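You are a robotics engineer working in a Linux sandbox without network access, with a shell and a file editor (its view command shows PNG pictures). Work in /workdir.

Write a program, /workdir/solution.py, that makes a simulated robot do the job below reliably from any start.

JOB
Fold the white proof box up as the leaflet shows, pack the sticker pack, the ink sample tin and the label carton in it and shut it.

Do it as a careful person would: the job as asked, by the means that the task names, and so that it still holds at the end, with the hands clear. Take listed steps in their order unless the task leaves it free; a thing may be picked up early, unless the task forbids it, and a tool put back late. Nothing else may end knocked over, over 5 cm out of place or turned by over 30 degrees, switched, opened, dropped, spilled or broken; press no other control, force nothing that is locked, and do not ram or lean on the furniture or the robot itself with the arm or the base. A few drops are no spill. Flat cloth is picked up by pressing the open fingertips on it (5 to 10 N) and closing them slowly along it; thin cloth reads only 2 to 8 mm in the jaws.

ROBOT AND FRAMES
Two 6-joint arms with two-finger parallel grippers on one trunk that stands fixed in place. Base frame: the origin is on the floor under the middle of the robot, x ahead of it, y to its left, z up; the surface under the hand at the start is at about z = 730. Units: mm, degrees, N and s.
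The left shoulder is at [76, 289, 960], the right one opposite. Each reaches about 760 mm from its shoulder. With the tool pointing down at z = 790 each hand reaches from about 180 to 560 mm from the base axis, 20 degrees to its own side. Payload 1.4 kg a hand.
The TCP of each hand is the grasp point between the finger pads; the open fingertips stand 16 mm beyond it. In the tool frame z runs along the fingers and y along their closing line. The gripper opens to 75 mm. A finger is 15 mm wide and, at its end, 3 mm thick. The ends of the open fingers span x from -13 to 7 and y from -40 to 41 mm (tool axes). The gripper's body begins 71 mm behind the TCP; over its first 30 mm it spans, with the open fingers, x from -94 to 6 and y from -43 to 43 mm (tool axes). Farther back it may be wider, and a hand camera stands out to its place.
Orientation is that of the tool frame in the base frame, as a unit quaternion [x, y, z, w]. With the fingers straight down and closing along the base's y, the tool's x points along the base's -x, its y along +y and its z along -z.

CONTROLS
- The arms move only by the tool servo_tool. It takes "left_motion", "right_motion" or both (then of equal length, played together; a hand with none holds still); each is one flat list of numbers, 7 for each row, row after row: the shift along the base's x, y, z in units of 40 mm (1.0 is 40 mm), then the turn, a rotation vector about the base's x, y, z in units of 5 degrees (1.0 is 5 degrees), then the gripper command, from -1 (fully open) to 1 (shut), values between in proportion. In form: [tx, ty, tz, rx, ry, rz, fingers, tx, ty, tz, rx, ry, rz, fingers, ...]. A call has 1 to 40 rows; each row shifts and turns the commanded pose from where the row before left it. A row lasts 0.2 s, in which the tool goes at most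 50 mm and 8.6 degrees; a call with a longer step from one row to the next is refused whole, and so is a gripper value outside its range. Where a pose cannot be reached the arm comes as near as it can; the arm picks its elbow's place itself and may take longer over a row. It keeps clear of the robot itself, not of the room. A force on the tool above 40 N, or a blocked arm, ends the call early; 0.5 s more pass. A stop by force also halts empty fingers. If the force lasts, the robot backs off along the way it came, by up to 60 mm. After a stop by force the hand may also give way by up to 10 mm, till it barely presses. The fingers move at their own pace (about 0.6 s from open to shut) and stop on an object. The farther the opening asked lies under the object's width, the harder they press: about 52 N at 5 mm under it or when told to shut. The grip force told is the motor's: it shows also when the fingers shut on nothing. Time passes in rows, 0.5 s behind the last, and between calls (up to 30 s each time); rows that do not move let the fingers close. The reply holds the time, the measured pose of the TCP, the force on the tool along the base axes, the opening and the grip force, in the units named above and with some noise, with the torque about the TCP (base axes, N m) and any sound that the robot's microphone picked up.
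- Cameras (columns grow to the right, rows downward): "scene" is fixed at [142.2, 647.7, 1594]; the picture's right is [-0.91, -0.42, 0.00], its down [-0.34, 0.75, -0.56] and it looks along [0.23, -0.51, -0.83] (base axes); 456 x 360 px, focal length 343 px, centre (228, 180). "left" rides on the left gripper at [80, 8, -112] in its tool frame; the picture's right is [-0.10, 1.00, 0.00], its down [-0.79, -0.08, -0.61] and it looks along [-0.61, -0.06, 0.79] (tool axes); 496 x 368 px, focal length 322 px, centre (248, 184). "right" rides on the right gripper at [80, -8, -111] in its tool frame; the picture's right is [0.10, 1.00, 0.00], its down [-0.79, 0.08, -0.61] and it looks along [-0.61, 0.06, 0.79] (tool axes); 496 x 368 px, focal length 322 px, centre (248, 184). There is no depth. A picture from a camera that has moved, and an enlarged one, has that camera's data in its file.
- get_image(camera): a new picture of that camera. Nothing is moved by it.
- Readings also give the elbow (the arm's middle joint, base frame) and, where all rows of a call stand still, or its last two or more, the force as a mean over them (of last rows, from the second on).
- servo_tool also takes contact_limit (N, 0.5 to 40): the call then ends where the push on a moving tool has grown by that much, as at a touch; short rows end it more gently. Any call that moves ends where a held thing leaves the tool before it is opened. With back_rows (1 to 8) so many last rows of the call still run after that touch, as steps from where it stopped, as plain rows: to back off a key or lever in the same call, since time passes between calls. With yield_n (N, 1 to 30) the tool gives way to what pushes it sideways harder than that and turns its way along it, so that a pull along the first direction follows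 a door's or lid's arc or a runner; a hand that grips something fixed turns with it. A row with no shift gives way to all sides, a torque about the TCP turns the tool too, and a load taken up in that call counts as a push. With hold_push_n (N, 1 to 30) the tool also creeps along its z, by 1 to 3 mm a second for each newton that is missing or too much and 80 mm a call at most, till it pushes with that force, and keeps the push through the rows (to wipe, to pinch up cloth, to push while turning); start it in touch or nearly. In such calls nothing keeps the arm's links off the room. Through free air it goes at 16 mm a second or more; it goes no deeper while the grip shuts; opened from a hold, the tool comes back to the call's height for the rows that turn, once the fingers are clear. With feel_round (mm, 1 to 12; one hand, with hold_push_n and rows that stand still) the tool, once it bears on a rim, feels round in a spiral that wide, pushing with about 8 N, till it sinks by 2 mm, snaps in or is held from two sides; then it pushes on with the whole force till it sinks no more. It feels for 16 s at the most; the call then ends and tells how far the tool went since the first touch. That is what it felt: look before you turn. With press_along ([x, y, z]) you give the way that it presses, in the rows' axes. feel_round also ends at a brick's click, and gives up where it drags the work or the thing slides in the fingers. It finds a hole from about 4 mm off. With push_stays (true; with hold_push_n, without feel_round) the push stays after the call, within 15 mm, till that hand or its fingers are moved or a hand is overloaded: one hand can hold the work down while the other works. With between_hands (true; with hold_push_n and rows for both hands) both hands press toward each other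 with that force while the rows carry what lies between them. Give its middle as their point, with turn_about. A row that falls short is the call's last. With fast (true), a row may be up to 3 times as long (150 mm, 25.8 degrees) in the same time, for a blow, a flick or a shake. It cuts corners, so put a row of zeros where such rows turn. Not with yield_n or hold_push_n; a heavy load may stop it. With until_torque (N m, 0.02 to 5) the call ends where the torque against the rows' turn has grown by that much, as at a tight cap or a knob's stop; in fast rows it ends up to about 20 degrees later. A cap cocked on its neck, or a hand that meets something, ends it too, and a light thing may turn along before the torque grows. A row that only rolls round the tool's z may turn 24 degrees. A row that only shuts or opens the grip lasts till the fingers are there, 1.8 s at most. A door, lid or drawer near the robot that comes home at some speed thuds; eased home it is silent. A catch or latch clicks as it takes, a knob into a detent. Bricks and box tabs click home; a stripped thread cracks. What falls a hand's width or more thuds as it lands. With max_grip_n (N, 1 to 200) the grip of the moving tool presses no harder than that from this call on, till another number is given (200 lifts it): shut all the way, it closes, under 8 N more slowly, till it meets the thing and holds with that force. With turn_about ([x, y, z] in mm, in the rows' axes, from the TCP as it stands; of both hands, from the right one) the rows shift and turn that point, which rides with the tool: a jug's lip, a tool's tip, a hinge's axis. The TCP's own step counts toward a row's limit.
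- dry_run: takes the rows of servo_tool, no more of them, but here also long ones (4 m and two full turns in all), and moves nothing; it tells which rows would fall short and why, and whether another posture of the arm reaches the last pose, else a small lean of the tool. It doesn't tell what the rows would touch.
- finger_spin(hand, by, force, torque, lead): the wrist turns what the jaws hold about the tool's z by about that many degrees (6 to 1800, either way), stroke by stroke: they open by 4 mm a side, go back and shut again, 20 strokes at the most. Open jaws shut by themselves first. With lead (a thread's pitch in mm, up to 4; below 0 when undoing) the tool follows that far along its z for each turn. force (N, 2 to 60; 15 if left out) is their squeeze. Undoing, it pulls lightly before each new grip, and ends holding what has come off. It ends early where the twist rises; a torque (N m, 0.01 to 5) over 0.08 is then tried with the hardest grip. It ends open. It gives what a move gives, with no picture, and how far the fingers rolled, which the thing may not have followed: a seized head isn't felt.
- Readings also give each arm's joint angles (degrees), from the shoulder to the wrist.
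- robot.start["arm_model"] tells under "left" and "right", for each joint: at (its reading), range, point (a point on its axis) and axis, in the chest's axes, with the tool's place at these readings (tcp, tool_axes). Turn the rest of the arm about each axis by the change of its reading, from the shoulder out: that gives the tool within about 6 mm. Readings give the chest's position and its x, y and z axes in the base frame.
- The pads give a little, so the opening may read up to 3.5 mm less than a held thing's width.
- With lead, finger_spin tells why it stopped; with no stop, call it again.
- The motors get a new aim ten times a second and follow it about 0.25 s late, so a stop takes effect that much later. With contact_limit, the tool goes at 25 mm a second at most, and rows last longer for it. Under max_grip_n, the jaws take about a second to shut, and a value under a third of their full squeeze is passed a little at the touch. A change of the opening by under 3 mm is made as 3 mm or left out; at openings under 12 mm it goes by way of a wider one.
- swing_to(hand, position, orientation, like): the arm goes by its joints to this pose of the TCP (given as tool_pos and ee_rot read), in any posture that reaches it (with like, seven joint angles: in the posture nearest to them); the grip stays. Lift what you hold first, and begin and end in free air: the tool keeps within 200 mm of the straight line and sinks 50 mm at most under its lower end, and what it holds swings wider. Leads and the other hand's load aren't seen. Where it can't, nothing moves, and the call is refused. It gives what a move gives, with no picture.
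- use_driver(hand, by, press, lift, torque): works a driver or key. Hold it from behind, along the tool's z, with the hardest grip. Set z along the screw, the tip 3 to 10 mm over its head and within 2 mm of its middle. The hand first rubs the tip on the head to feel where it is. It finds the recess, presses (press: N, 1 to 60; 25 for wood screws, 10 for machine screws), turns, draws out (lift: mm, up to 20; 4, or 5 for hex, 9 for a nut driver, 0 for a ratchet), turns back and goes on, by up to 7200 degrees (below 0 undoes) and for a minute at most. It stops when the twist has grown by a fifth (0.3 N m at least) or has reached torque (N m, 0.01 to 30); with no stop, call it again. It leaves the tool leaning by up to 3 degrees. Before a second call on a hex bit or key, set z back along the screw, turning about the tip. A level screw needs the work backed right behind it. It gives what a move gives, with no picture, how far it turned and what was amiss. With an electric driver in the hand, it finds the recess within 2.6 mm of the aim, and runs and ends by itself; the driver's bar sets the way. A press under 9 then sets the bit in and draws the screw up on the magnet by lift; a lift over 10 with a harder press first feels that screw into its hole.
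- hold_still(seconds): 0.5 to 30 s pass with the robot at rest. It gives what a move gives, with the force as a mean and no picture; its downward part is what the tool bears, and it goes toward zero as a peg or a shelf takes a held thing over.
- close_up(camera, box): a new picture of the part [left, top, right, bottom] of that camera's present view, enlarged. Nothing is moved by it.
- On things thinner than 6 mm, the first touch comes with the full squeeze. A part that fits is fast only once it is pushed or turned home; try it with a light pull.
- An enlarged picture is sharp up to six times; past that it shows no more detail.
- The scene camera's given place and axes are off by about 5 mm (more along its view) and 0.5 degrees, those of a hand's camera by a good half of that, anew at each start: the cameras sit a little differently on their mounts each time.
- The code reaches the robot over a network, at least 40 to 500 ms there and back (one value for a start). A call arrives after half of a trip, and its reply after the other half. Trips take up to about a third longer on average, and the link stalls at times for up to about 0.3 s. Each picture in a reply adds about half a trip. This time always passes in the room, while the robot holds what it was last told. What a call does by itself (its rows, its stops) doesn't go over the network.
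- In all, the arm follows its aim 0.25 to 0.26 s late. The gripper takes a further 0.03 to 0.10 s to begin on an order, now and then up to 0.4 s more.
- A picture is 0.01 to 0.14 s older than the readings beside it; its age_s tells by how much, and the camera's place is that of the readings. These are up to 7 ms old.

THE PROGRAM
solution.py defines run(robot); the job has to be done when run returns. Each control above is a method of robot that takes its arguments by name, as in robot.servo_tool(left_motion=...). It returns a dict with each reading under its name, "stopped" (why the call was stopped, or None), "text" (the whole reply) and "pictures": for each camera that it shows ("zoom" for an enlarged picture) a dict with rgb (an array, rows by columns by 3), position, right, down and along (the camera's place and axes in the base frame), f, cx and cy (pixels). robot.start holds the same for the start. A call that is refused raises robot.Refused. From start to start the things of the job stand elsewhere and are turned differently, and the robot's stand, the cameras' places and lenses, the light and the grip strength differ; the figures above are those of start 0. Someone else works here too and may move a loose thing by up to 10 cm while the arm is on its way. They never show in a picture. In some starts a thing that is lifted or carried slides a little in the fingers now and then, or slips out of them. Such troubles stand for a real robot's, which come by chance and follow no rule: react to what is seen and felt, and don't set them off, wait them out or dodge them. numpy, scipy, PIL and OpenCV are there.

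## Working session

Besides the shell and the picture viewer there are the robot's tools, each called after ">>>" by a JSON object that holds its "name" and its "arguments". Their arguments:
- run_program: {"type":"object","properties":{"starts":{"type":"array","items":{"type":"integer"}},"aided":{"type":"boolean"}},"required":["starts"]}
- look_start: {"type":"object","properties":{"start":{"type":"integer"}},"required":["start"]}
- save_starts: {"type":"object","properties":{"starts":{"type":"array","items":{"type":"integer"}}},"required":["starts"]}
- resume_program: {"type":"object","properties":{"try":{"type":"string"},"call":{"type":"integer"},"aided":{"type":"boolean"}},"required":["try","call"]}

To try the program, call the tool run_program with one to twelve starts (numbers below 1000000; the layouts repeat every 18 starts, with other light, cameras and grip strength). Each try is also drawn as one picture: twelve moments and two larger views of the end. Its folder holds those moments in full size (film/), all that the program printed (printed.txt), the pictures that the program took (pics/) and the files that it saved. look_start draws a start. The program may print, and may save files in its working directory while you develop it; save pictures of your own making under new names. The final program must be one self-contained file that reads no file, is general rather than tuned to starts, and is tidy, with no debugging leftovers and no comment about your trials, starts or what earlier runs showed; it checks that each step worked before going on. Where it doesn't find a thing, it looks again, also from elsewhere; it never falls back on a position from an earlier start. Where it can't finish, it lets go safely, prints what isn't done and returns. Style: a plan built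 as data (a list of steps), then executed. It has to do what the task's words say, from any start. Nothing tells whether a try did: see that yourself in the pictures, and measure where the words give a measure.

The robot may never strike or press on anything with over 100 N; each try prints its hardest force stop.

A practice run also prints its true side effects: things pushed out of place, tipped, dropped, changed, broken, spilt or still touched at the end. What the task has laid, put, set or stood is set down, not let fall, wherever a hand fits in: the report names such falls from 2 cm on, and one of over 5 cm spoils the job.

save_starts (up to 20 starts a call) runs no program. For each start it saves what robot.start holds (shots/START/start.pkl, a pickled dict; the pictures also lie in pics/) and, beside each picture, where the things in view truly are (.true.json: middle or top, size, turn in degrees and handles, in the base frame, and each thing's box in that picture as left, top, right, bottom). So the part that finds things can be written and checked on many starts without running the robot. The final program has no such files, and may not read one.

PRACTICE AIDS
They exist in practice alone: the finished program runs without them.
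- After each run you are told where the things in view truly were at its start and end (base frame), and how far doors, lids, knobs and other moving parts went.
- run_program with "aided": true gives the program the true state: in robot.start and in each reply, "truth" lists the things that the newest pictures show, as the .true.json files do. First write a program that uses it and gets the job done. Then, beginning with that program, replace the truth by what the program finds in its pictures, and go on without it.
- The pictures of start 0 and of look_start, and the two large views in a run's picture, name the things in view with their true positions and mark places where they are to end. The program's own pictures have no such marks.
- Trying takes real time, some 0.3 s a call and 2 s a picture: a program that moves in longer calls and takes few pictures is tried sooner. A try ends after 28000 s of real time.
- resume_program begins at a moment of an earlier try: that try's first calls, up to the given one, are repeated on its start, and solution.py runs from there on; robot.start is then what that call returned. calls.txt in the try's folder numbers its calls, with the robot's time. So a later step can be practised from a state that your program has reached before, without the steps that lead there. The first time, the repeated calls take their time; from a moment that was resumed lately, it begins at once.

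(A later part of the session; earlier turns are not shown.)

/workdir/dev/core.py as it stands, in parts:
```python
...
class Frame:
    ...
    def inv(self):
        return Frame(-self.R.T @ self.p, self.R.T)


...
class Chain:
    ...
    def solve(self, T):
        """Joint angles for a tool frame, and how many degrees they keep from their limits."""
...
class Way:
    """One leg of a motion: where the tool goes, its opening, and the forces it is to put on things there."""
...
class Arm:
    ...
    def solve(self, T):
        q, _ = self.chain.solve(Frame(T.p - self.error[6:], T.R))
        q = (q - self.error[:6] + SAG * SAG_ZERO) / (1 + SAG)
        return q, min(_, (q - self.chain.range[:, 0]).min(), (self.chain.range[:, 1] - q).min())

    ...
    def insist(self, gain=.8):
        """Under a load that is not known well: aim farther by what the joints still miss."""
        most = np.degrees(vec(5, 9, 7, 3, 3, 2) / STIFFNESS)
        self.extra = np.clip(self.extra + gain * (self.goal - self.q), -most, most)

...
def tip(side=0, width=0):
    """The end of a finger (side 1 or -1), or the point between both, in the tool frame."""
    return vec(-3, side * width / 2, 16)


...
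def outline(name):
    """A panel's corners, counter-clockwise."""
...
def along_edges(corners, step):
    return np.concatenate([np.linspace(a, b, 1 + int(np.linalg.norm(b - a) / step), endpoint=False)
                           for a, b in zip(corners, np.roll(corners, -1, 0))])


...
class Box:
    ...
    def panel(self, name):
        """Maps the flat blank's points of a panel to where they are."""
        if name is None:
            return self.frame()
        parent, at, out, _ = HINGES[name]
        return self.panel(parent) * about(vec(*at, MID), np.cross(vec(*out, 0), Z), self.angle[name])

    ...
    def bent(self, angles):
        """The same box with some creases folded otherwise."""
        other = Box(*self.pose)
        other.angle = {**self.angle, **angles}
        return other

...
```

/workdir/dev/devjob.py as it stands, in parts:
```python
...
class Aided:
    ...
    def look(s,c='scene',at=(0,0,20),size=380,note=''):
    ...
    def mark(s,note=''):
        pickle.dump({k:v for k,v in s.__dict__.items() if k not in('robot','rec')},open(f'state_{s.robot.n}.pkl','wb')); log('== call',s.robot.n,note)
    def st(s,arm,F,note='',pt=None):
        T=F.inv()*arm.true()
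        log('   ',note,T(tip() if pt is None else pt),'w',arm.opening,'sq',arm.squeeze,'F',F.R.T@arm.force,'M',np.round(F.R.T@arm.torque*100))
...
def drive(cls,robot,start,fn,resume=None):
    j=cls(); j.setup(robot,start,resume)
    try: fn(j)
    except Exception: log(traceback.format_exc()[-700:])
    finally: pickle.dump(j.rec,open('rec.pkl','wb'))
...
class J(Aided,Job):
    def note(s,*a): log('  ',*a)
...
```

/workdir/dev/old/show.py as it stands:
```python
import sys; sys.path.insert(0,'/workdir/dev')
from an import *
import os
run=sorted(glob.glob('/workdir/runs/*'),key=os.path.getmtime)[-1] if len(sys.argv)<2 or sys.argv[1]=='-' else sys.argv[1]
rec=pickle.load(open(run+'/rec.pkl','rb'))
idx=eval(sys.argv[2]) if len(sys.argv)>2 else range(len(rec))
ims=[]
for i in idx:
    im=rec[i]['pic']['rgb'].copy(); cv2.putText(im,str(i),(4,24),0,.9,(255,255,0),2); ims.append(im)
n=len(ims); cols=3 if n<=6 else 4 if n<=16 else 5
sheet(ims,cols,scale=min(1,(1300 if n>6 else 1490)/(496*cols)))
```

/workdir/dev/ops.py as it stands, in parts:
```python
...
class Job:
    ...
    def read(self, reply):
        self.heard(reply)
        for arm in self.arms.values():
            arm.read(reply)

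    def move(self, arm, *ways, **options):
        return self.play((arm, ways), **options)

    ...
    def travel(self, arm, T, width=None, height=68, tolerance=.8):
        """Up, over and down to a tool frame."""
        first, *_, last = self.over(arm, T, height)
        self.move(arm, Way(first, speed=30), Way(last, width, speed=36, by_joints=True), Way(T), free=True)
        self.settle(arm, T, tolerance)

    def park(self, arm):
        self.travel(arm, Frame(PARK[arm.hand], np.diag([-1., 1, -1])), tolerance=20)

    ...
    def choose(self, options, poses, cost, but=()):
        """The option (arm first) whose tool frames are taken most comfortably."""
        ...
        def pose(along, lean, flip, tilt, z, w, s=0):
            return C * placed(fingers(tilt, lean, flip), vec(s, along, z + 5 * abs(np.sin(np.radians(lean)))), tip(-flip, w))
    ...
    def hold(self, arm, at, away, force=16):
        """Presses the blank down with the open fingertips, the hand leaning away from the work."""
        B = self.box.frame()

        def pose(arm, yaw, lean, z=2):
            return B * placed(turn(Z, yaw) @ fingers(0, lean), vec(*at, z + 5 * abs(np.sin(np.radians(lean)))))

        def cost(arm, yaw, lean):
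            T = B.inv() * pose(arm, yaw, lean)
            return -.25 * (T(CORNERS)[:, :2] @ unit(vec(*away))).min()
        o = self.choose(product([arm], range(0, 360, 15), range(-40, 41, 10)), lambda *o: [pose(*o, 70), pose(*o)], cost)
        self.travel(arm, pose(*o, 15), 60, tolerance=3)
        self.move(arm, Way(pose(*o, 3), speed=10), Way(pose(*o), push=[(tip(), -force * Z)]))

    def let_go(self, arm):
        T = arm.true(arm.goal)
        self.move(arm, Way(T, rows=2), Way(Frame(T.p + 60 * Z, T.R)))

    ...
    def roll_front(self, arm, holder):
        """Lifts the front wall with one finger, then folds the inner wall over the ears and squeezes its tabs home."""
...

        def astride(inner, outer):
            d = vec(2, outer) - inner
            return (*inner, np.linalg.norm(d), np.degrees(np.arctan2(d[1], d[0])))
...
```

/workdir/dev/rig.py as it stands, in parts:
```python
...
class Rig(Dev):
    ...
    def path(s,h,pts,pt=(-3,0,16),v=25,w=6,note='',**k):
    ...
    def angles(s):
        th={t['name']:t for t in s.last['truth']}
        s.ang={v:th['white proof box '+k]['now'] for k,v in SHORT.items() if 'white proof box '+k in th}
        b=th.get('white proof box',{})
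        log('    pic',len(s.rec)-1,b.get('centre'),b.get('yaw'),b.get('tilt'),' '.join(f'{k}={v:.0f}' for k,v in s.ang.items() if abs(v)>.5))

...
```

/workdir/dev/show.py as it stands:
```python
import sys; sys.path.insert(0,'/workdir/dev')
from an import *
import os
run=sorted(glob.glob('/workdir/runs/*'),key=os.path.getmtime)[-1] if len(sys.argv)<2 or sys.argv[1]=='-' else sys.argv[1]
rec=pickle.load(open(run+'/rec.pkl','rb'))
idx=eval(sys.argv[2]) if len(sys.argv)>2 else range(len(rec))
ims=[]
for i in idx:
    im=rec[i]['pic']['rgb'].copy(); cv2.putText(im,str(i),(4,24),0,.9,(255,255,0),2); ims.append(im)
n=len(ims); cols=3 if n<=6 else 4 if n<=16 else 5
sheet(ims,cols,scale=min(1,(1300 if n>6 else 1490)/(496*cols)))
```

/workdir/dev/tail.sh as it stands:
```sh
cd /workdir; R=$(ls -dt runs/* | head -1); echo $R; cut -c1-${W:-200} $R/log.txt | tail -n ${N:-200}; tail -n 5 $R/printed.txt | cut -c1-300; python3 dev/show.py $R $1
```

```bash
cd /workdir; W=170 sh dev/tail.sh | grep -v -e zoom -e "dry every"
```

```text
runs/044_start13
   choose 11.7 left (0, 0, 1, 46)
    pinch [ 2.  -3.5 -2.8] w 53.1 sq 15.4 F [ 4.2 -2.  25.4] M [11. 74. -4.]
    top [ 0.9 -3.3 -0.4] w 46.1 sq 12.6 F [ 7.1 -1.3 20.4] M [21. 26. -1.]
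  pic0 top [384.6 206.8  -8.6] z 731.0 tilt 0 LS=49
    pinch [ 6.  -4.3 -1.9] w 44.2 sq 14.9 F [ 3.  -1.8 24.5] M [ 6. 54. -7.]
    top [ 0.7 -3.7 -0.6] w 43.2 sq 10.2 F [ 6.8 -1.4 20.7] M [ 0. 25.  4.]
  pic1 top [384.  207.1  -8.7] z 731.0 tilt 0 LS=69
    pinch [ 7.3 -5.7 -1.9] w 34.2 sq 2.2 F [ 2.2 -0.7 24.5] M [ 4. 47.  2.]
    shut [ 4.9 -4.6 -1.1] w 2.6 sq 26.4 F [ 3.  -2.3 21.9] M [ 5. 19. -8.]
    rolled 45 [-4.9  0.9  2.4] w 3.2 sq 31.8 F [-4.4 -1.3 16.7] M [ 29. 155.  15.]
    waited [-5.1  1.1  2.4] w 2.6 sq 29.8 F [-5.5 -1.1 14.7] M [21. 78.  4.]
  pic2 top [391.3 203.2  -7.2] z 731.0 tilt 0 LS=131
  pic3 done [380.  204.2  -8.1] z 732.0 tilt 0 LS=78
== call 31 
   choose 12 left (0, 0, 1, 50)
    pinch [-13.5  -1.5  -5.2] w 57.3 sq 11.2 F [ 6.  -1.3 24.8] M [10. 67. 12.]
    top [-13.   -1.1  -6.9] w 32.6 sq 0.0 F [ 2.  -0.7 10.6] M [1. 1. 5.]
  pic4 top [380.  204.1  -8.2] z 731.0 tilt 0 LS=77 RS=7
    pinch [-10.8  -0.1  -5.3] w 52.8 sq 13.9 F [ 3.6 -1.  24.3] M [13. 57.  7.]
    top [-9.8 -0.3 -7.1] w 33.3 sq 0.0 F [ 2.7 -0.9 11.6] M [ 6.  1. 15.]
  pic5 top [376.7 204.6  -8.5] z 731.0 tilt 0 LS=77 RS=11
    pinch [-7.3  0.7 -5.3] w 46.4 sq 14.7 F [ 3.5 -0.2 25.7] M [-0. 57.  4.]
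    top [-8.7  0.2 -6. ] w 45.8 sq 11.3 F [-1.1 -0.6 15.2] M [ 9. 36.  8.]
  pic6 top [377.2 204.1  -8.3] z 731.0 tilt 0 LS=77 RS=62
  !! 48 stopped in row 6 (left hand): the force on the tool passed its limit at 40 N (the readings are from after the stop); the commanded pose is now the measured one
    pinch [-3.9  1.1 -4.3] w 33.6 sq 5.5 F [ 0.5  0.1 26.1] M [ 6. 48.  9.]
    shut [-8.4 -0.4 -5. ] w 2.6 sq 26.2 F [ 3.7  1.2 21.6] M [ 3. 21.  1.]
    rolled 50 [-0.3  0.1 -4.6] w 4.5 sq 34.0 F [ 0.1 -5.3 19.5] M [ 61. 221. 103.]
    waited [-0.6 -0.3 -4.8] w 3.8 sq 31.2 F [-1.3 -2.9 17.7] M [ 38. 163.  56.]
  pic7 top [386.4 203.4  -9.1] z 731.0 tilt 0 LS=77 RS=138 RFE=-6
  pic8 done [389.2 200.7  -9. ] z 732.0 tilt 0 LS=77 RS=82 RFE=-1
== call 55 
   choose 8.8 left (-15, 0, -1, 50)
    pinch [ -6.5 -15.5  -2.1] w 53.8 sq 9.4 F [ 2.1  0.8 26.1] M [-7. 46. -1.]
    top [ -4.6 -14.1  -1.2] w 47.7 sq 10.5 F [ 5.4  1.  20.1] M [-15.  15.   9.]
  pic9 top [389.  199.5  -8.9] z 732.0 tilt 0 LS=77 RS=82 WT=6 IW=51 RFE=-1
  pic10 done [389.2 200.5  -9. ] z 732.0 tilt 0 LS=77 RS=82 WT=1 IW=26 RFE=-1
== call 68 
   choose 12 right (180, -40)
   choose 12 left (-1, 0, 83)
    ear [-96.2 119.2  23.4] w 2.2 sq 48.6 F [ 0.1 -0.9  0. ] M [4. 4. 4.]
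    ear top [-72.6  53.1  26.7] w 2.6 sq 26.2 F [ 1.1 -1.4 -1. ] M [38. -1. 19.]
  pic11 top [389.5 200.3  -9.1] z 732.0 tilt 0 LS=82 RS=82 WT=1 IW=26 RFE=-1 LBE=142 RBE=-1
  pic12 done [389.5 200.3  -9.1] z 732.0 tilt 0 LS=78 RS=82 WT=1 IW=26 RFE=-1 LBE=84 RBE=-1?
   choose 12 left (-1, 0, 83)
    ear [ 93.8 120.2  29.7] w 2.2 sq 38.1 F [-0.9  0.1  5.6] M [-3.  9. -1.]
    ear top [68.9 55.5 32.4] w 2.2 sq 26.3 F [-1.2  0.1  1.3] M [-5. -1. -3.]
  pic13 top [389.5 200.3  -9.1] z 731.0 tilt 0 LS=78 RS=85 WT=1 IW=26 RFE=-1 LBE=84 RBE=142
  pic14 done [389.6 200.2  -9.1] z 732.0 tilt 0 LS=78 RS=82 WT=1 IW=26 RFE=-1 LBE=84 RBE=81
== call 97 
   choose 12 right (210, -40)
   choose 3.1 left (1, 0, 78)
  !! 102 the left forearm leant on something, up to 8 N
    ear [ -95.6 -121.1   22. ] w 2.6 sq 49.3 F [-0.6  0.7  1.3] M [-6.  3. -5.]
    ear top [-76.7 -62.2  28.7] w 2.6 sq 22.6 F [ 0.7 -4.1 -1.5] M [14. -1.  5.]
  pic15 top [384.3 196.   -7.2] z 733.0 tilt 1 LS=77 RS=66 FW=-6 WT=4 IW=14 BW=1 LFE=141 RFE=-12 LBE=84 RBE=81?
  pic16 done [384.8 195.1  -7.4] z 732.0 tilt 0 LS=75 RS=65 FW=-2 WT=2 IW=14 LFE=84 RFE=-9 LBE=84 RBE=81
   choose 12 right (165, -40)
   choose 1.7 left (1, 0, 83)
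    ear [  97.4 -116.8   21.4] w 2.2 sq 41.9 F [-5.9  1.2  1.8] M [ 8. -5.  2.]
    ear top [ 70.2 -55.9  26.7] w 2.6 sq 27.2 F [ 1.7 -1.8 -0.8] M [25.  1. 22.]
  pic17 top [385.8 194.2  -7.4] z 732.0 tilt 0 LS=75 RS=83 FW=-1 IW=11 LFE=84 RFE=140 LBE=84 RBE=81?
  pic18 done [386.1 194.   -7.6] z 732.0 tilt 0 LS=75 RS=82 IW=11 LFE=84 RFE=81 LBE=84 RBE=81
  pic19 scene [386.1 194.   -7.6] z 732.0 tilt 0 LS=75 RS=82 IW=14 LFE=84 RFE=81 LBE=84 RBE=81
== call 132 
```

View /tmp/m.png

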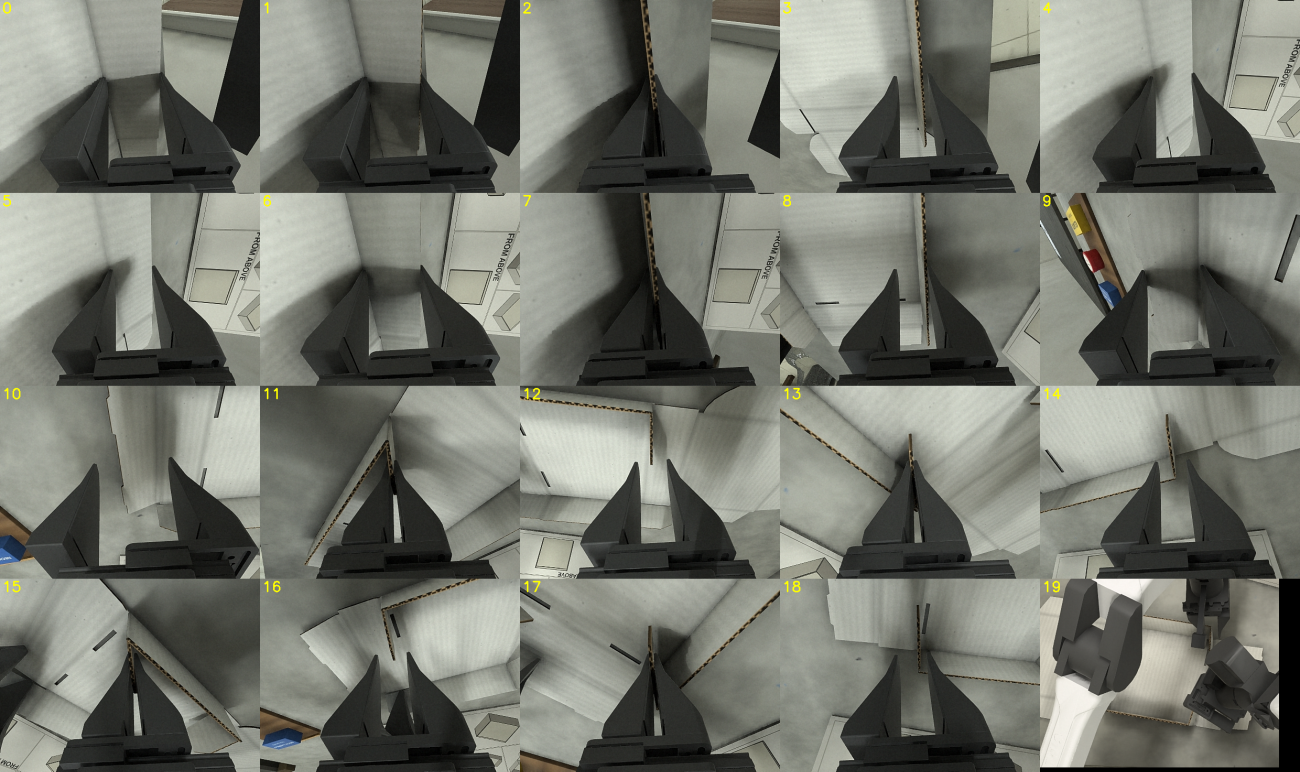

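```bash
cd /workdir; cat > solution.py <<'E'
import sys
sys.path.insert(0,'/workdir/dev')
from devjob import *
def run(robot): drive(J,robot,13,go,('044_start13',132))
def go(j):
    L,R=j.arms['left'],j.arms['right']
    j.park(R)
    j.hold(L,(0,10),(0,30)); j.look(); j.mark(); j.roll_front(R,L); j.mark()
E
python3 dev/mock.py 13 | grep -v dry
```

```text
   choose 12 left (0, -40)
== call 137 
   choose 12 right (0, -1)
   end 2.415916812910723
== call 187 
```

>>> {"name": "resume_program", "arguments": {"try": "044_start13", "call": 132, "aided": true}}

```text
start 13: the program ran to its end; ended at 404 s after 60 calls; force stops 1, the hardest at 40 N; side effects: proof box front is still touched; proof box inner is still touched; picture: runs/045_start13/film.png
truly, at the start (base frame, mm): white proof box middle [362.0, 59.0, 731.0], turned -11.0 degrees; sticker pack middle [306.0, -268.0, 749.0], turned -82.0 degrees; white proof box inside top [362.0, 61.0, 733.0], turned -11.0 degrees; ink sample tin middle [394.0, -265.0, 753.0], turned -85.0 degrees; label carton middle [483.0, -249.0, 752.0], turned -89.0 degrees; white proof box left side middle [247.0, 81.0, 731.0], turned to 0.0 degrees (shut 90.0, open 0.0); proofs board middle [398.0, -260.0, 737.0], turned -85.0 degrees; white proof box left front ear middle [226.0, -29.0, 731.0], turned to -0.0 degrees (shut 90.0, open 0.0); white proof box front wall middle [340.0, -51.0, 731.0], turned to -0.0 degrees (shut 90.0, open 0.0); white proof box inner wall middle [330.0, -106.0, 731.0], turned to -0.0 degrees (shut 90.0, open 0.0); white proof box wall top middle [335.0, -79.0, 731.0], turned to -0.0 degrees (shut 90.0, open 0.0); white proof box left back ear middle [269.0, 190.0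, 731.0], turned to 0.0 degrees (shut 90.0, open 0.0); white proof box back wall middle [383.0, 169.0, 731.0], turned to -0.0 degrees (shut 90.0, open 0.0); white proof box right side middle [476.0, 37.0, 731.0], turned to 0.0 degrees (shut 90.0, open 0.0); white proof box right front ear middle [455.0, -74.0, 731.0], turned to -0.0 degrees (shut 90.0, open 0.0); white proof box right back ear middle [497.0, 146.0, 731.0], turned to 0.0 degrees (shut 90.0, open 0.0)
truly, at the end (base frame, mm): white proof box middle [389.0, 206.0, 731.0], turned -7.0 degrees; sticker pack middle [306.0, -268.0, 749.0], turned -82.0 degrees; white proof box inside top [389.0, 207.0, 733.0], turned -7.0 degrees; ink sample tin middle [394.0, -265.0, 753.0], turned -85.0 degrees; label carton middle [483.0, -249.0, 752.0], turned -89.0 degrees; white proof box wall top middle [380.0, 134.0, 783.0], turned to 14.8 degrees (shut 90.0, open 0.0); white proof box inner wall middle [383.0, 160.0, 787.0], turned to 58.3 degrees (shut 90.0, open 0.0); white proof box front wall middle [379.0, 126.0, 756.0], turned to 104.0 degrees (shut 90.0, open 0.0); white proof box left front ear middle [298.0, 157.0, 761.0], turned to 142.6 degrees (shut 90.0, open 0.0); white proof box right front ear middle [466.0, 136.0, 761.0], turned to 144.9 degrees (shut 90.0, open 0.0); white proof box right side middle [489.0, 193.0, 755.0], turned to 68.2 degrees (shut 90.0, open 0.0); white proof box right back ear middle [475.0, 283.0, 765.0], turned to 80.9 degrees (shut 90.0, open 0.0); white proof box left back ear middle [326.0, 301.0, 765.0], turned to 83.5 degrees (shut 90.0, open 0.0); white proof box left side middle [289.0, 219.0, 755.0], turned to 68.4 degrees (shut 90.0, open 0.0); white proof box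 back wall middle [404.0, 317.0, 731.0], turned to 0.0 degrees (shut 90.0, open 0.0); white proof box lid middle [417.0, 422.0, 731.0], turned to -0.0 degrees (shut 90.0, open 0.0)
truly, parts that move: white proof box left side turns from 90 (shut) to 0 (open) degrees: 0 at the start, 0 to 130.9 on the way, 68.4 at the end; white proof box left front ear turns from 90 (shut) to 0 (open) degrees: -0 at the start, -0.3 to 142.6 on the way, 142.6 at the end; white proof box front wall turns from 90 (shut) to 0 (open) degrees: -0 at the start, -5.5 to 104.1 on the way, 104 at the end; white proof box inner wall turns from 90 (shut) to 0 (open) degrees: -0 at the start, -0 to 67.8 on the way, 58.3 at the end; white proof box wall top turns from 90 (shut) to 0 (open) degrees: -0 at the start, -3.1 to 18 on the way, 14.8 at the end; white proof box left back ear turns from 90 (shut) to 0 (open) degrees: 0 at the start, 0 to 141.9 on the way, 83.5 at the end; white proof box back wall turns from 90 (shut) to 0 (open) degrees: -0 at the start, -0.4 to 1.2 on the way, 0 at the end; white proof box right side turns from 90 (shut) to 0 (open) degrees: 0 at the start, 0 to 137.5 on the way, 68.2 at the end
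```

```bash
cd /workdir; W=170 sh dev/tail.sh | grep -v -e zoom -e "dry every"
```

```text
runs/045_start13
   choose 12 left (0, -40)
  pic0  [386.1 194.   -7.6] z 731.0 tilt 0 LS=75 RS=82 IW=14 LFE=84 RFE=81 LBE=84 RBE=81
== call 139 
   choose 12 right (0, -1)
   end 2.4320673838691675
    94 5 w0 [101.4   2.1   2.6] w 0.0 sq 39.6 F [5.9 1.  1.9] M [-1.  3.  7.]
  pic1  [386.1 194.   -7.6] z 731.0 tilt 0 LS=75 RS=82 IW=11 LFE=84 RFE=81 LBE=84 RBE=81
    89 24 w0 [95.2  2.9 20. ] w 0.0 sq 40.1 F [ 3.9  2.6 -0.9] M [  2. -14.   2.]
  pic2  [386.1 194.   -7.6] z 731.0 tilt 0 LS=75 RS=82 WT=5 IW=27 LFE=84 RFE=81 LBE=84 RBE=81
    74 43 w0 [74.1 -1.  42.3] w 0.0 sq 40.4 F [ 2.3  2.4 -0.7] M [  4. -10.   3.]
  pic3  [386.  194.   -7.6] z 731.0 tilt 0 LS=75 RS=82 FW=8 WT=12 IW=42 LFE=84 RFE=81 LBE=84 RBE=81
    58 58 w0 [58.5 -2.6 56.8] w 0.0 sq 40.0 F [ 3.4 -0.7 -1. ] M [ 4. -9. -8.]
  pic4  [386.  194.   -7.6] z 731.0 tilt 0 LS=75 RS=82 FW=23 WT=13 IW=43 LFE=84 RFE=81 LBE=84 RBE=81
    40 69 w0 [33.7 -2.  73.6] w 0.0 sq 40.3 F [ 2.4 -0.4  0.2] M [  1. -12.  -2.]
  pic5  [386.  194.   -7.6] z 731.0 tilt 0 LS=75 RS=82 FW=47 WT=12 IW=39 LFE=84 RFE=81 LBE=84 RBE=81
    20 75 w20 [16.3  0.  78.2] w 19.8 sq 0.0 F [ 3.1 -0.7  0.4] M [-4.  1.  6.]
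  pic6  [386.  194.   -7.6] z 731.0 tilt 0 LS=75 RS=81 FW=62 WT=11 IW=37 LFE=84 RFE=83 LBE=84 RBE=81
    0 76 w35 [-3.9  1.8 82.8] w 34.9 sq 0.0 F [3.5 0.1 3.5] M [-5.  0.  0.]
  pic7  [386.  194.   -7.6] z 731.0 tilt 0 LS=75 RS=80 FW=74 WT=10 IW=37 LFE=85 RFE=86 LBE=84 RBE=81
    -28 72 w44 [-30.7   2.2  77.6] w 44.2 sq 0.9 F [ 4.3 -1.2  4.2] M [-3. -2.  1.]
  pic8  [386.  194.   -7.6] z 731.0 tilt 0 LS=76 RS=80 FW=91 WT=11 IW=38 LFE=94 RFE=96 LBE=84 RBE=81
    -34 63 w43 [-37.6   1.4  69.2] w 44.2 sq 0.8 F [2.5 0.9 4.9] M [-6.  1. -5.]
  pic9  [386.  194.   -7.6] z 731.0 tilt 0 LS=76 RS=80 FW=93 WT=15 IW=47 LFE=103 RFE=110 LBE=84 RBE=81
    -36 54 w42 [-39.5   2.   61.1] w 41.3 sq 2.0 F [2.2 0.2 7. ] M [-7. -6. -6.]
  pic10  [386.  194.   -7.6] z 731.0 tilt 0 LS=75 RS=79 FW=94 WT=18 IW=57 LFE=108 RFE=120 LBE=84 RBE=81
    -32 41 w37 [-37.    1.3  56.1] w 36.5 sq 0.5 F [ 6.9 -0.6 11.7] M [-3. 17.  2.]
  pic11  [386.  194.   -7.6] z 731.0 tilt 0 LS=76 RS=79 FW=95 WT=18 IW=61 LFE=110 RFE=120 LBE=84 RBE=81
    -27 31 w30 [-34.1   1.5  52.4] w 30.1 sq 2.5 F [ 8.8 -1.6 20.5] M [-12.  -7.  17.]
  pic12  [386.  194.   -7.6] z 731.0 tilt 0 LS=78 RS=78 FW=94 WT=18 IW=66 LFE=112 RFE=119 LBE=84 RBE=81
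  !! 183 right hand out of reach, approached as far as the arm can: row 1 (row 1: the arm would meet the other arm; short by 7.0 mm and 3.0 degrees)
    -18 24 w20 [-31.    2.   51.8] w 22.4 sq 12.1 F [ 7.1  0.2 19.6] M [-19.   1.   0.]
  pic13  [387.  196.   -7.6] z 731.0 tilt 0 LS=77 RS=77 FW=96 WT=16 IW=68 LFE=124 RFE=128 LBE=84 RBE=81
  !! 185 right hand out of reach, approached as far as the arm can: row 1 (row 1: the arm would meet the other arm; short by 7.0 mm and 2.0 degrees)
  !! 186 right hand out of reach, approached as far as the arm can: row 1 (row 1: the arm would meet the other arm; short by 4.0 mm and 1.0 degrees)
    -8 21 w10 [-28.3   3.2  51.8] w 11.8 sq 6.7 F [ 5.6  0.1 18.9] M [-15. -11.   4.]
  pic14  [388.3 202.3  -7.4] z 731.0 tilt 0 LS=76 RS=76 FW=97 WT=16 IW=66 LFE=126 RFE=128 LBE=84 RBE=81
  !! 188 right hand out of reach, approached as far as the arm can: row 1 (row 1: the arm would meet the other arm; short by 5.0 mm and 1.0 degrees)
    squeezed [-28.    3.8  51.2] w 0.0 sq 7.4 F [ 2.7  1.1 17.9] M [-18. -15.   3.]
  pic15  [388.9 204.3  -7.4] z 731.0 tilt 0 LS=70 RS=72 FW=104 WT=16 IW=50 LFE=143 RFE=150 LBE=84 RBE=81
  !! 190 right hand out of reach, approached as far as the arm can: row 1 (row 1: the arm would meet the other arm; short by 4.0 mm and 1.0 degrees)
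  pic16  [389.2 206.   -7.4] z 731.0 tilt 0 LS=68 RS=68 FW=104 WT=15 IW=58 LFE=143 RFE=145 LBE=84 RBE=81
  pic17  [389.2 206.   -7.4] z 731.0 tilt 0 LS=68 RS=68 FW=104 WT=15 IW=58 LFE=143 RFE=145 LBE=84 RBE=81
== call 192 
```

View /tmp/m.png

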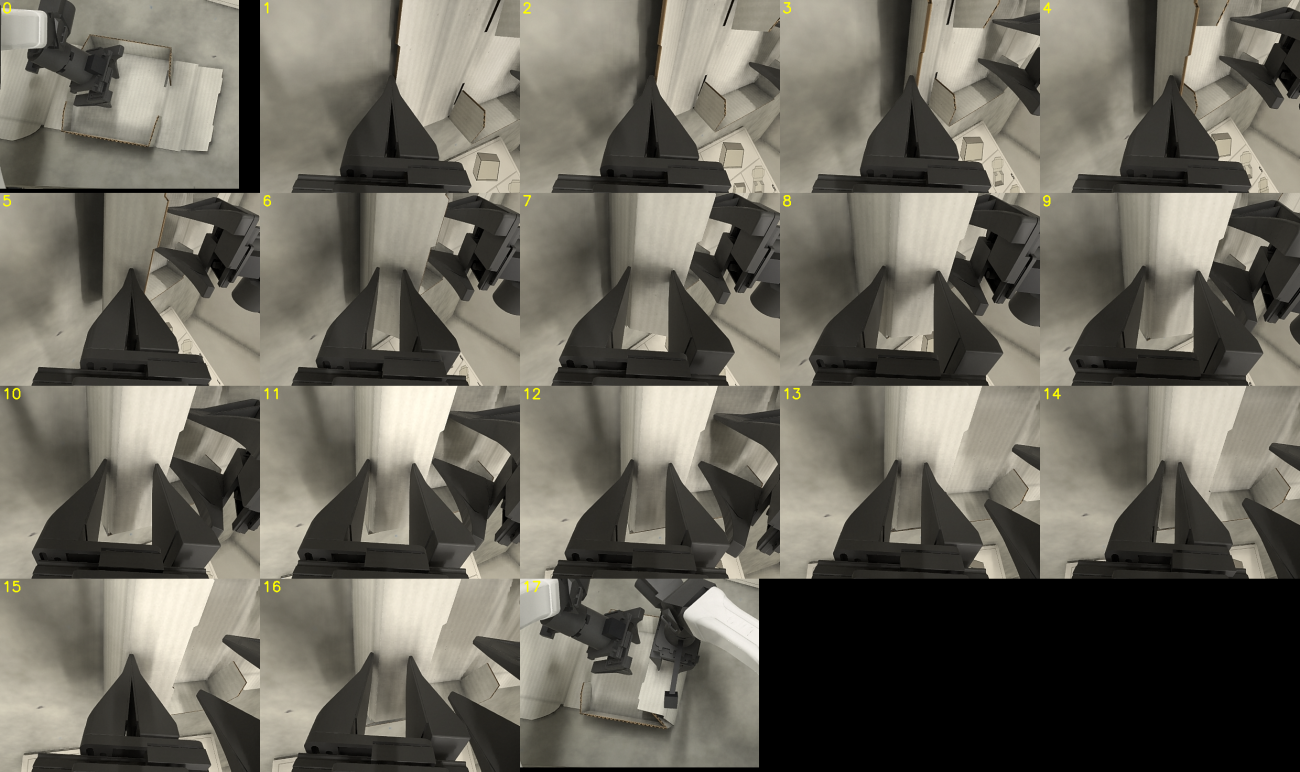

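```bash
cd /workdir; python3 dev/show.py - "[7,8,9,11,13,16]"; ls runs/045_start13 runs/045_start13/film
```

```text
runs/045_start13:
calls.txt
film
film.png
log.txt
pics
printed.txt
rec.pkl
solution.py
state_139.pkl
state_192.pkl

runs/045_start13/film:
00_21s.png
01_40s.png
02_54s.png
03_93s.png
04_116s.png
05_153s.png
06_171s.png
07_202s.png
08_256s.png
09_311s.png
10_360s.png
11_404s.png
```

View /tmp/m.png

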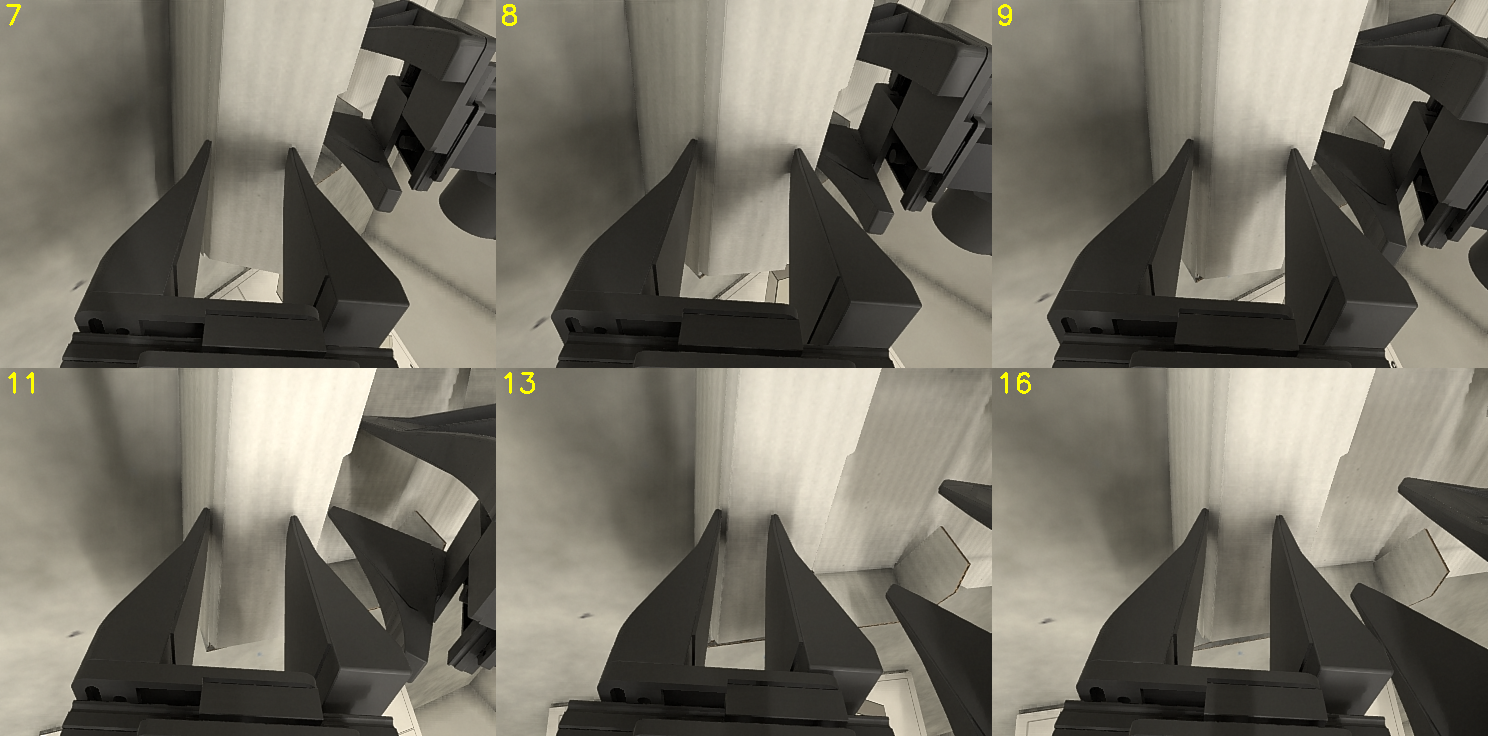

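View /workdir/runs/045_start13/film.png

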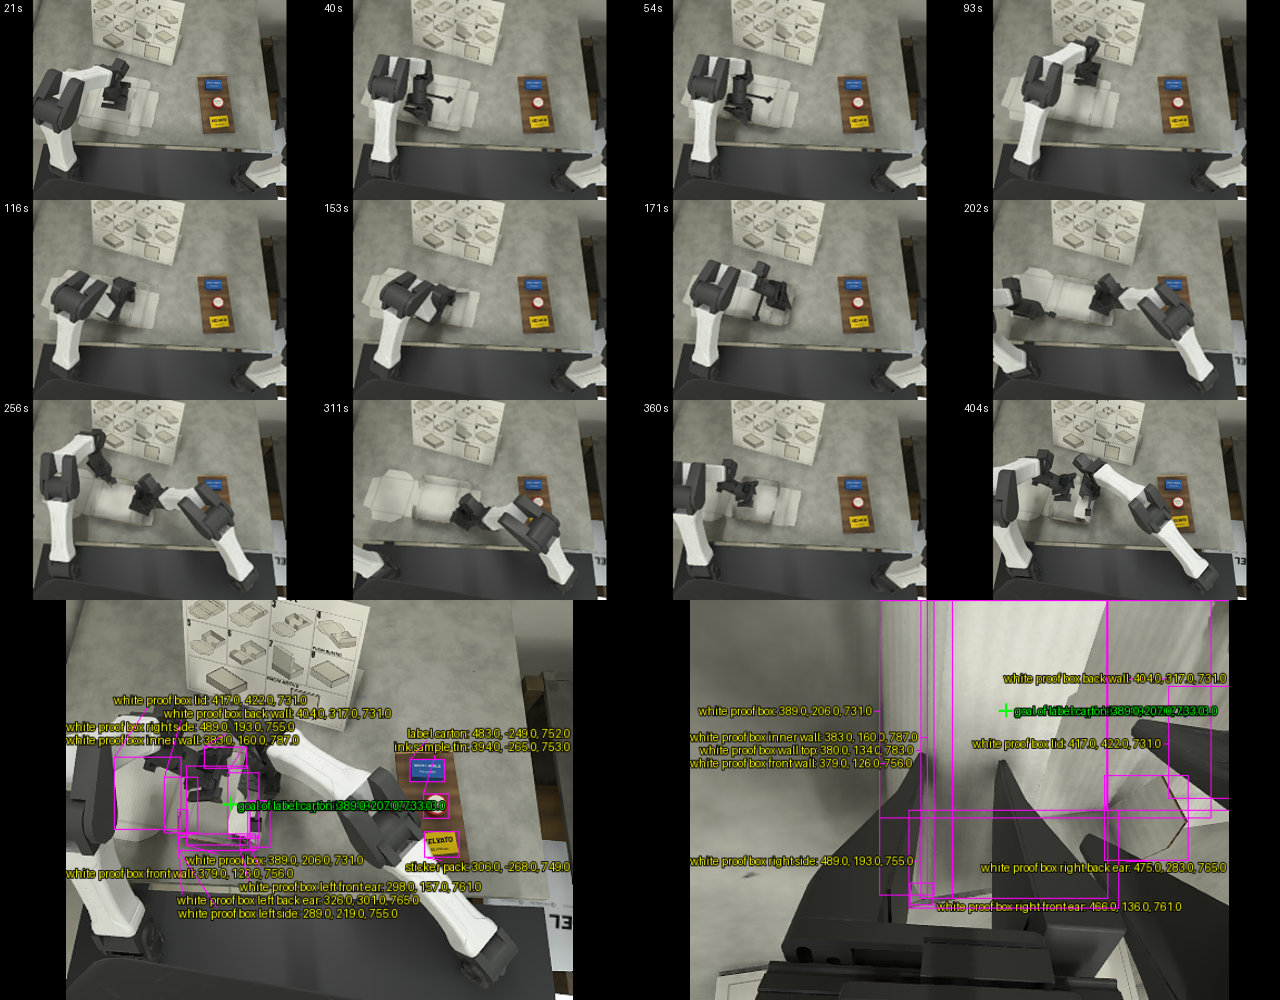

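```bash
cd /workdir; cat > /tmp/g.py <<'E'
import sys,pickle; sys.path.insert(0,'/workdir/dev')
from core import *
np.set_printoptions(precision=1,suppress=True,linewidth=200)
rec=pickle.load(open('runs/045_start13/rec.pkl','rb'))
for i in range(5,17):
    b=rec[i]['box']; s=''
    for e,sg in (('left front ear',-1),('right front ear',1)):
        for nm,pts in (('ch',outline(e)),('bx',np.array([(93.4,-141.7),(138.6,-141.7),(138.6,-83.2),(93.4,-83.2)])*(sg,1))):
            P=b.panel(e)(np.insert(along_edges(pts,2),2,1.5,axis=1))
            out=[]
            for w,(lo,hi) in (('front wall',(-136.7,-86.6)),('wall top',(-143.4,-136.7)),('inner wall',(-189.4,-143.4))):
                L=b.panel(w).inv()(P); m=(L[:,1]>lo)&(L[:,1]<hi)
                out.append(L[m,2].min()-3 if m.any() else np.nan)
            s+=f' {e[0]}{nm} {np.array(out)}'
    print(i,s)
th={t['name']:t for t in rec[10]['truth']}
for k in('white proof box left front ear','white proof box inner wall','white proof box wall top','white proof box front wall','white proof box left side'):
    print(th.get(k))
E
python3 /tmp/g.py
```

```text
5  lch [ 2.6  nan 31.9] lbx [ 2.6 35.4 30.6] rch [ 0.9  nan 29.8] rbx [ 0.9 31.9 28.4]
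6  lch [ 2.4 20.7 20. ] lbx [ 2.4 20.  16.6] rch [ 0.6 21.5 20.9] rbx [ 0.6 19.8 17.5]
7  lch [ 1.1 10.1 10.3] lbx [ 1.1 10.2  5.9] rch [ 1.1 12.1 12.1] rbx [ 1.1 11.4  9. ]
8  lch [0.9 1.8 1.9] lbx [ 0.9  1.8 -1.2] rch [0.8 2.5 4.1] rbx [0.8 2.5 2.6]
9  lch [-0.7  2.3  2.9] lbx [-0.7  2.3  0.4] rch [-0.8  3.9  6.3] rbx [-0.8  3.8  5.9]
10  lch [-1.5  2.7  1.7] lbx [-1.5  2.6 -2. ] rch [-1.6  4.3  5.1] rbx [-1.6  4.2  3.6]
11  lch [-1.8  2.8  1.4] lbx [-1.8  2.7 -2.4] rch [-1.8  4.2  3.7] rbx [-1.8  4.1  1.4]
12  lch [-1.7  2.7  1.4] lbx [-1.7  3.1 -2.5] rch [-1.7  4.   2.3] rbx [-1.7  3.9 -1.1]
13  lch [-3.3  3.1  1.4] lbx [-3.3  3.  -2.6] rch [-3.3  3.8  1.8] rbx [-3.3  3.7 -2. ]
14  lch [-3.7  3.2  1.4] lbx [-3.7  3.1 -2.5] rch [-3.7  3.5  1.5] rbx [-3.7  3.3 -2.4]
15  lch [-8.5  2.9  4.3] lbx [-8.5  2.7  3. ] rch [-8.6  2.6  6.1] rbx [-8.6  2.5  6.1]
16  lch [-8.8  2.5  1.7] lbx [-8.8  2.4 -2.1] rch [-8.8  3.   2.3] rbx [-8.8  2.9 -1.2]
{'name': 'white proof box left front ear', 'centre': [306.0, 130.0, 763.0], 'handles': [[330.0, 134.0, 759.0]], 'moves': 'turns', 'axis': [-0.25, 0.03, 0.97], 'pivot': [278.0, 124.0, 756.0], 'now': 108.5, 'shut_open': [90.0, 0.0]}
{'name': 'white proof box inner wall', 'centre': [379.0, 138.0, 792.0], 'handles': [[381.0, 155.0, 795.0]], 'moves': 'turns', 'axis': [-0.99, 0.13, 0.0], 'pivot': [376.0, 114.0, 788.0], 'now': 56.8, 'shut_open': [90.0, 0.0]}
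{'name': 'white proof box wall top', 'centre': [376.0, 113.0, 785.0], 'moves': 'turns', 'axis': [-0.99, 0.13, 0.0], 'pivot': [375.0, 112.0, 781.0], 'now': 18.0, 'shut_open': [90.0, 0.0]}
{'name': 'white proof box front wall', 'centre': [375.0, 110.0, 757.0], 'moves': 'turns', 'axis': [-0.99, 0.13, 0.0], 'pivot': [375.0, 108.0, 731.0], 'now': 94.3, 'shut_open': [90.0, 0.0]}
{'name': 'white proof box left side', 'centre': [289.0, 207.0, 756.0], 'moves': 'turns', 'axis': [0.13, 0.99, 0.0], 'pivot': [296.0, 206.0, 731.0], 'now': 75.3, 'shut_open': [90.0, 0.0]}
```

```bash
cd /workdir; python3 - <<'E'
import re
s=open('dev/ops.py').read()
s=s.replace("self.travel(arm, pose(*o, 15), 60, tolerance=3)","self.travel(arm, pose(*o, 15), 0, tolerance=3)")
a=s.index("        def astride(inner, outer):")
s=s[:a]+'''        def astride(wall, top, inner, outer, r=34):
            """One fingertip on the inner wall and the other on the outer one, with their creases at these angles."""
            box = self.box.bent({'front wall': wall, 'wall top': top, 'inner wall': inner})
            a, b = (C.inv()(box.panel(name)((0, v, 0)))[::2] for name, v in (('inner wall', -143.4 - r), ('front wall', -86.6 - outer)))
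            return (*a, np.linalg.norm(b - a), np.degrees(np.arctan2(*(b - a)[::-1])))
        arc = [(r * np.cos(np.radians(a)), r * np.sin(np.radians(a)), w, t) for a, r, w, t in
               ((3, edge - 8, 0, -30), (15, edge - 10, 0, -34), (30, 86, 0, -38), (45, 82, 0, -42), (60, 80, 0, -45), (75, 78, 20, -45), (90, 76, 35, -45))]
        over = [astride(*p) for p in ((78, 14, 48, 40), (78, 20, 65, 38), (78, 30, 80, 35), (79, 45, 88, 29), (80, 60, 90, 24), (82, 75, 90, 22), (85, 88, 90, 22, 30))]
        first = (edge + 14, 4, 0, -30)
        o = self.choose(product([arm], range(-30, 31, 10), (1, -1)), lambda a, *o: [pose(*o, *p) for p in (first, arc[4], over[0], over[3])] , lambda a, l, f: .3 * abs(l))[1:]
        self.note('end', arm.solve(pose(*o, *over[-1]))[1])
        self.travel(arm, pose(*o, *first), 0, tolerance=1.5)
        for p in arc + over:
            if p is over[4]:
                self.let_go(holder)
                self.park(holder)
            self.move(arm, Way(pose(*o, *p), p[2], speed=10), max_grip_n=200)
            arm.insist()
            self.move(arm, Way(None, rows=1))
            self.st(arm, C, f'{p[0]:.0f} {p[1]:.0f} w{p[2]:.0f}', tip(-o[1], arm.opening))
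            if p not in arc[:5]: self.look(arm.hand)
        self.mark()
        arm.extra *= 0
        self.move(arm, Way(None, 0, rows=4), max_grip_n=30)
        self.st(arm, C, 'squeezed'); self.look(arm.hand)
        for wall in (88, 91):
            self.move(arm, Way(pose(*o, *astride(wall, 90, 90, 22, 28)), rows=3, push=[(tip(), -8 * Z)]))
            self.st(arm, C, 'up'); self.look(arm.hand)
        self.move(arm, Way(None, 30, rows=3), Way(pose(*o, -18, 75, 30, 0)))
        self.look(arm.hand); self.look()
'''
open('dev/ops.py','w').write(s)
E
sed -i 's/j.hold(L,(0,10),(0,30))/j.hold(L,(0,30),(0,30))/' solution.py
python3 dev/mock.py 13 | grep -v dry; grep ' w[0-9]' /tmp/log.txt | cut -c1-50
```

```text
   choose 12 left (0, -40)
== call 137 
   choose 12 right (0, -1)
   end -3.607366293888788
ark()
  File "/workdir/dev/ops.py", line 269, in roll_front
  File "/workdir/dev/ops.py", line 69, in move
  File "/workdir/dev/ops.py", line 48, in play
  File "/workdir/dev/core.py", line 179, in rows
core.Trouble: the right hand does not reach


    94 5 w0 [93.6  0.1  4.9] w 0.0 sq 0 F [0. 0. 0
    89 24 w0 [88.6  0.1 23.8] w 0.0 sq 0 F [0. 0. 
    74 43 w0 [74.4  0.1 43. ] w 0.0 sq 0 F [0. 0. 
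    58 58 w0 [57.9  0.1 58. ] w 0.0 sq 0 F [0. 0. 
    40 69 w0 [39.9  0.1 69.3] w 0.0 sq 0 F [0. 0. 
    20 75 w20 [20.1  0.1 75.4] w 20.0 sq 0 F [0. 0
    0 76 w35 [-0.1  0.1 76. ] w 35.0 sq 0 F [0. 0.
    -15 80 w47 [-15.    0.1  80.3] w 46.9095937177
    -23 69 w44 [-22.7   0.1  68.6] w 43.9419082883
    -26 54 w39 [-25.6   0.1  53.7] w 38.8118520081
    -24 39 w32 [-23.9   0.1  39.5] w 32.3443765810
    -19 30 w26 [-19.5   0.1  30.1] w 25.6125425972
    -14 23 w18 [-14.    0.1  23. ] w 18.4077271220
```

>>> {"name": "resume_program", "arguments": {"try": "044_start13", "call": 132, "aided": true}}

```text
start 13: the program ran to its end; ended at 405 s after 49 calls; force stops 0; side effects: proof box front is still touched; proof box inner is still touched; picture: runs/046_start13/film.png
truly, at the start (base frame, mm): white proof box middle [362.0, 59.0, 731.0], turned -11.0 degrees; sticker pack middle [306.0, -268.0, 749.0], turned -82.0 degrees; white proof box inside top [362.0, 61.0, 733.0], turned -11.0 degrees; ink sample tin middle [394.0, -265.0, 753.0], turned -85.0 degrees; label carton middle [483.0, -249.0, 752.0], turned -89.0 degrees; white proof box left side middle [247.0, 81.0, 731.0], turned to 0.0 degrees (shut 90.0, open 0.0); proofs board middle [398.0, -260.0, 737.0], turned -85.0 degrees; white proof box left front ear middle [226.0, -29.0, 731.0], turned to -0.0 degrees (shut 90.0, open 0.0); white proof box front wall middle [340.0, -51.0, 731.0], turned to -0.0 degrees (shut 90.0, open 0.0); white proof box inner wall middle [330.0, -106.0, 731.0], turned to -0.0 degrees (shut 90.0, open 0.0); white proof box wall top middle [335.0, -79.0, 731.0], turned to -0.0 degrees (shut 90.0, open 0.0); white proof box left back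 ear middle [269.0, 190.0, 731.0], turned to 0.0 degrees (shut 90.0, open 0.0); white proof box back wall middle [383.0, 169.0, 731.0], turned to -0.0 degrees (shut 90.0, open 0.0); white proof box right side middle [476.0, 37.0, 731.0], turned to 0.0 degrees (shut 90.0, open 0.0); white proof box right front ear middle [455.0, -74.0, 731.0], turned to -0.0 degrees (shut 90.0, open 0.0); white proof box right back ear middle [497.0, 146.0, 731.0], turned to 0.0 degrees (shut 90.0, open 0.0)
truly, at the end (base frame, mm): white proof box middle [387.0, 196.0, 731.0], turned -8.0 degrees; sticker pack middle [306.0, -268.0, 749.0], turned -82.0 degrees; white proof box inside top [387.0, 197.0, 733.0], turned -8.0 degrees; ink sample tin middle [394.0, -265.0, 753.0], turned -85.0 degrees; label carton middle [483.0, -249.0, 752.0], turned -89.0 degrees; white proof box wall top middle [375.0, 111.0, 785.0], turned to 17.0 degrees (shut 90.0, open 0.0); white proof box inner wall middle [378.0, 131.0, 772.0], turned to 111.7 degrees (shut 90.0, open 0.0); white proof box front wall middle [375.0, 110.0, 757.0], turned to 90.6 degrees (shut 90.0, open 0.0); white proof box left front ear middle [311.0, 122.0, 760.0], turned to 90.9 degrees (shut 90.0, open 0.0); white proof box right front ear middle [440.0, 105.0, 760.0], turned to 91.0 degrees (shut 90.0, open 0.0); white proof box left side middle [293.0, 208.0, 757.0], turned to 83.4 degrees (shut 90.0, open 0.0); white proof box right side middle [480.0, 183.0, 757.0], turned to 83.5 degrees (shut 90.0, open 0.0); white proof box left back ear middle [332.0, 290.0, 760.0], turned to 83.6 degrees (shut 90.0, open 0.0); white proof box right back ear middle [465.0, 274.0, 759.0], turned to 81.0 degrees (shut 90.0, open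 0.0); white proof box back wall middle [401.0, 307.0, 731.0], turned to -0.0 degrees (shut 90.0, open 0.0); white proof box left lid wing middle [311.0, 429.0, 732.0], turned to 0.1 degrees (shut 90.0, open 0.0)
truly, parts that move: white proof box left side turns from 90 (shut) to 0 (open) degrees: 0 at the start, 0 to 83.4 on the way, 83.4 at the end; white proof box left front ear turns from 90 (shut) to 0 (open) degrees: -0 at the start, -0 to 97.7 on the way, 90.9 at the end; white proof box front wall turns from 90 (shut) to 0 (open) degrees: -0 at the start, -0 to 92 on the way, 90.6 at the end; white proof box inner wall turns from 90 (shut) to 0 (open) degrees: -0 at the start, -0 to 111.7 on the way, 111.7 at the end; white proof box wall top turns from 90 (shut) to 0 (open) degrees: -0 at the start, -0.6 to 17 on the way, 17 at the end; white proof box left back ear turns from 90 (shut) to 0 (open) degrees: 0 at the start, 0 to 83.6 on the way, 83.6 at the end; white proof box back wall turns from 90 (shut) to 0 (open) degrees: -0 at the start, -0 to -0 on the way, -0 at the end; white proof box right side turns from 90 (shut) to 0 (open) degrees: 0 at the start, 0 to 83.5 on the way, 83.5 at the end
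```

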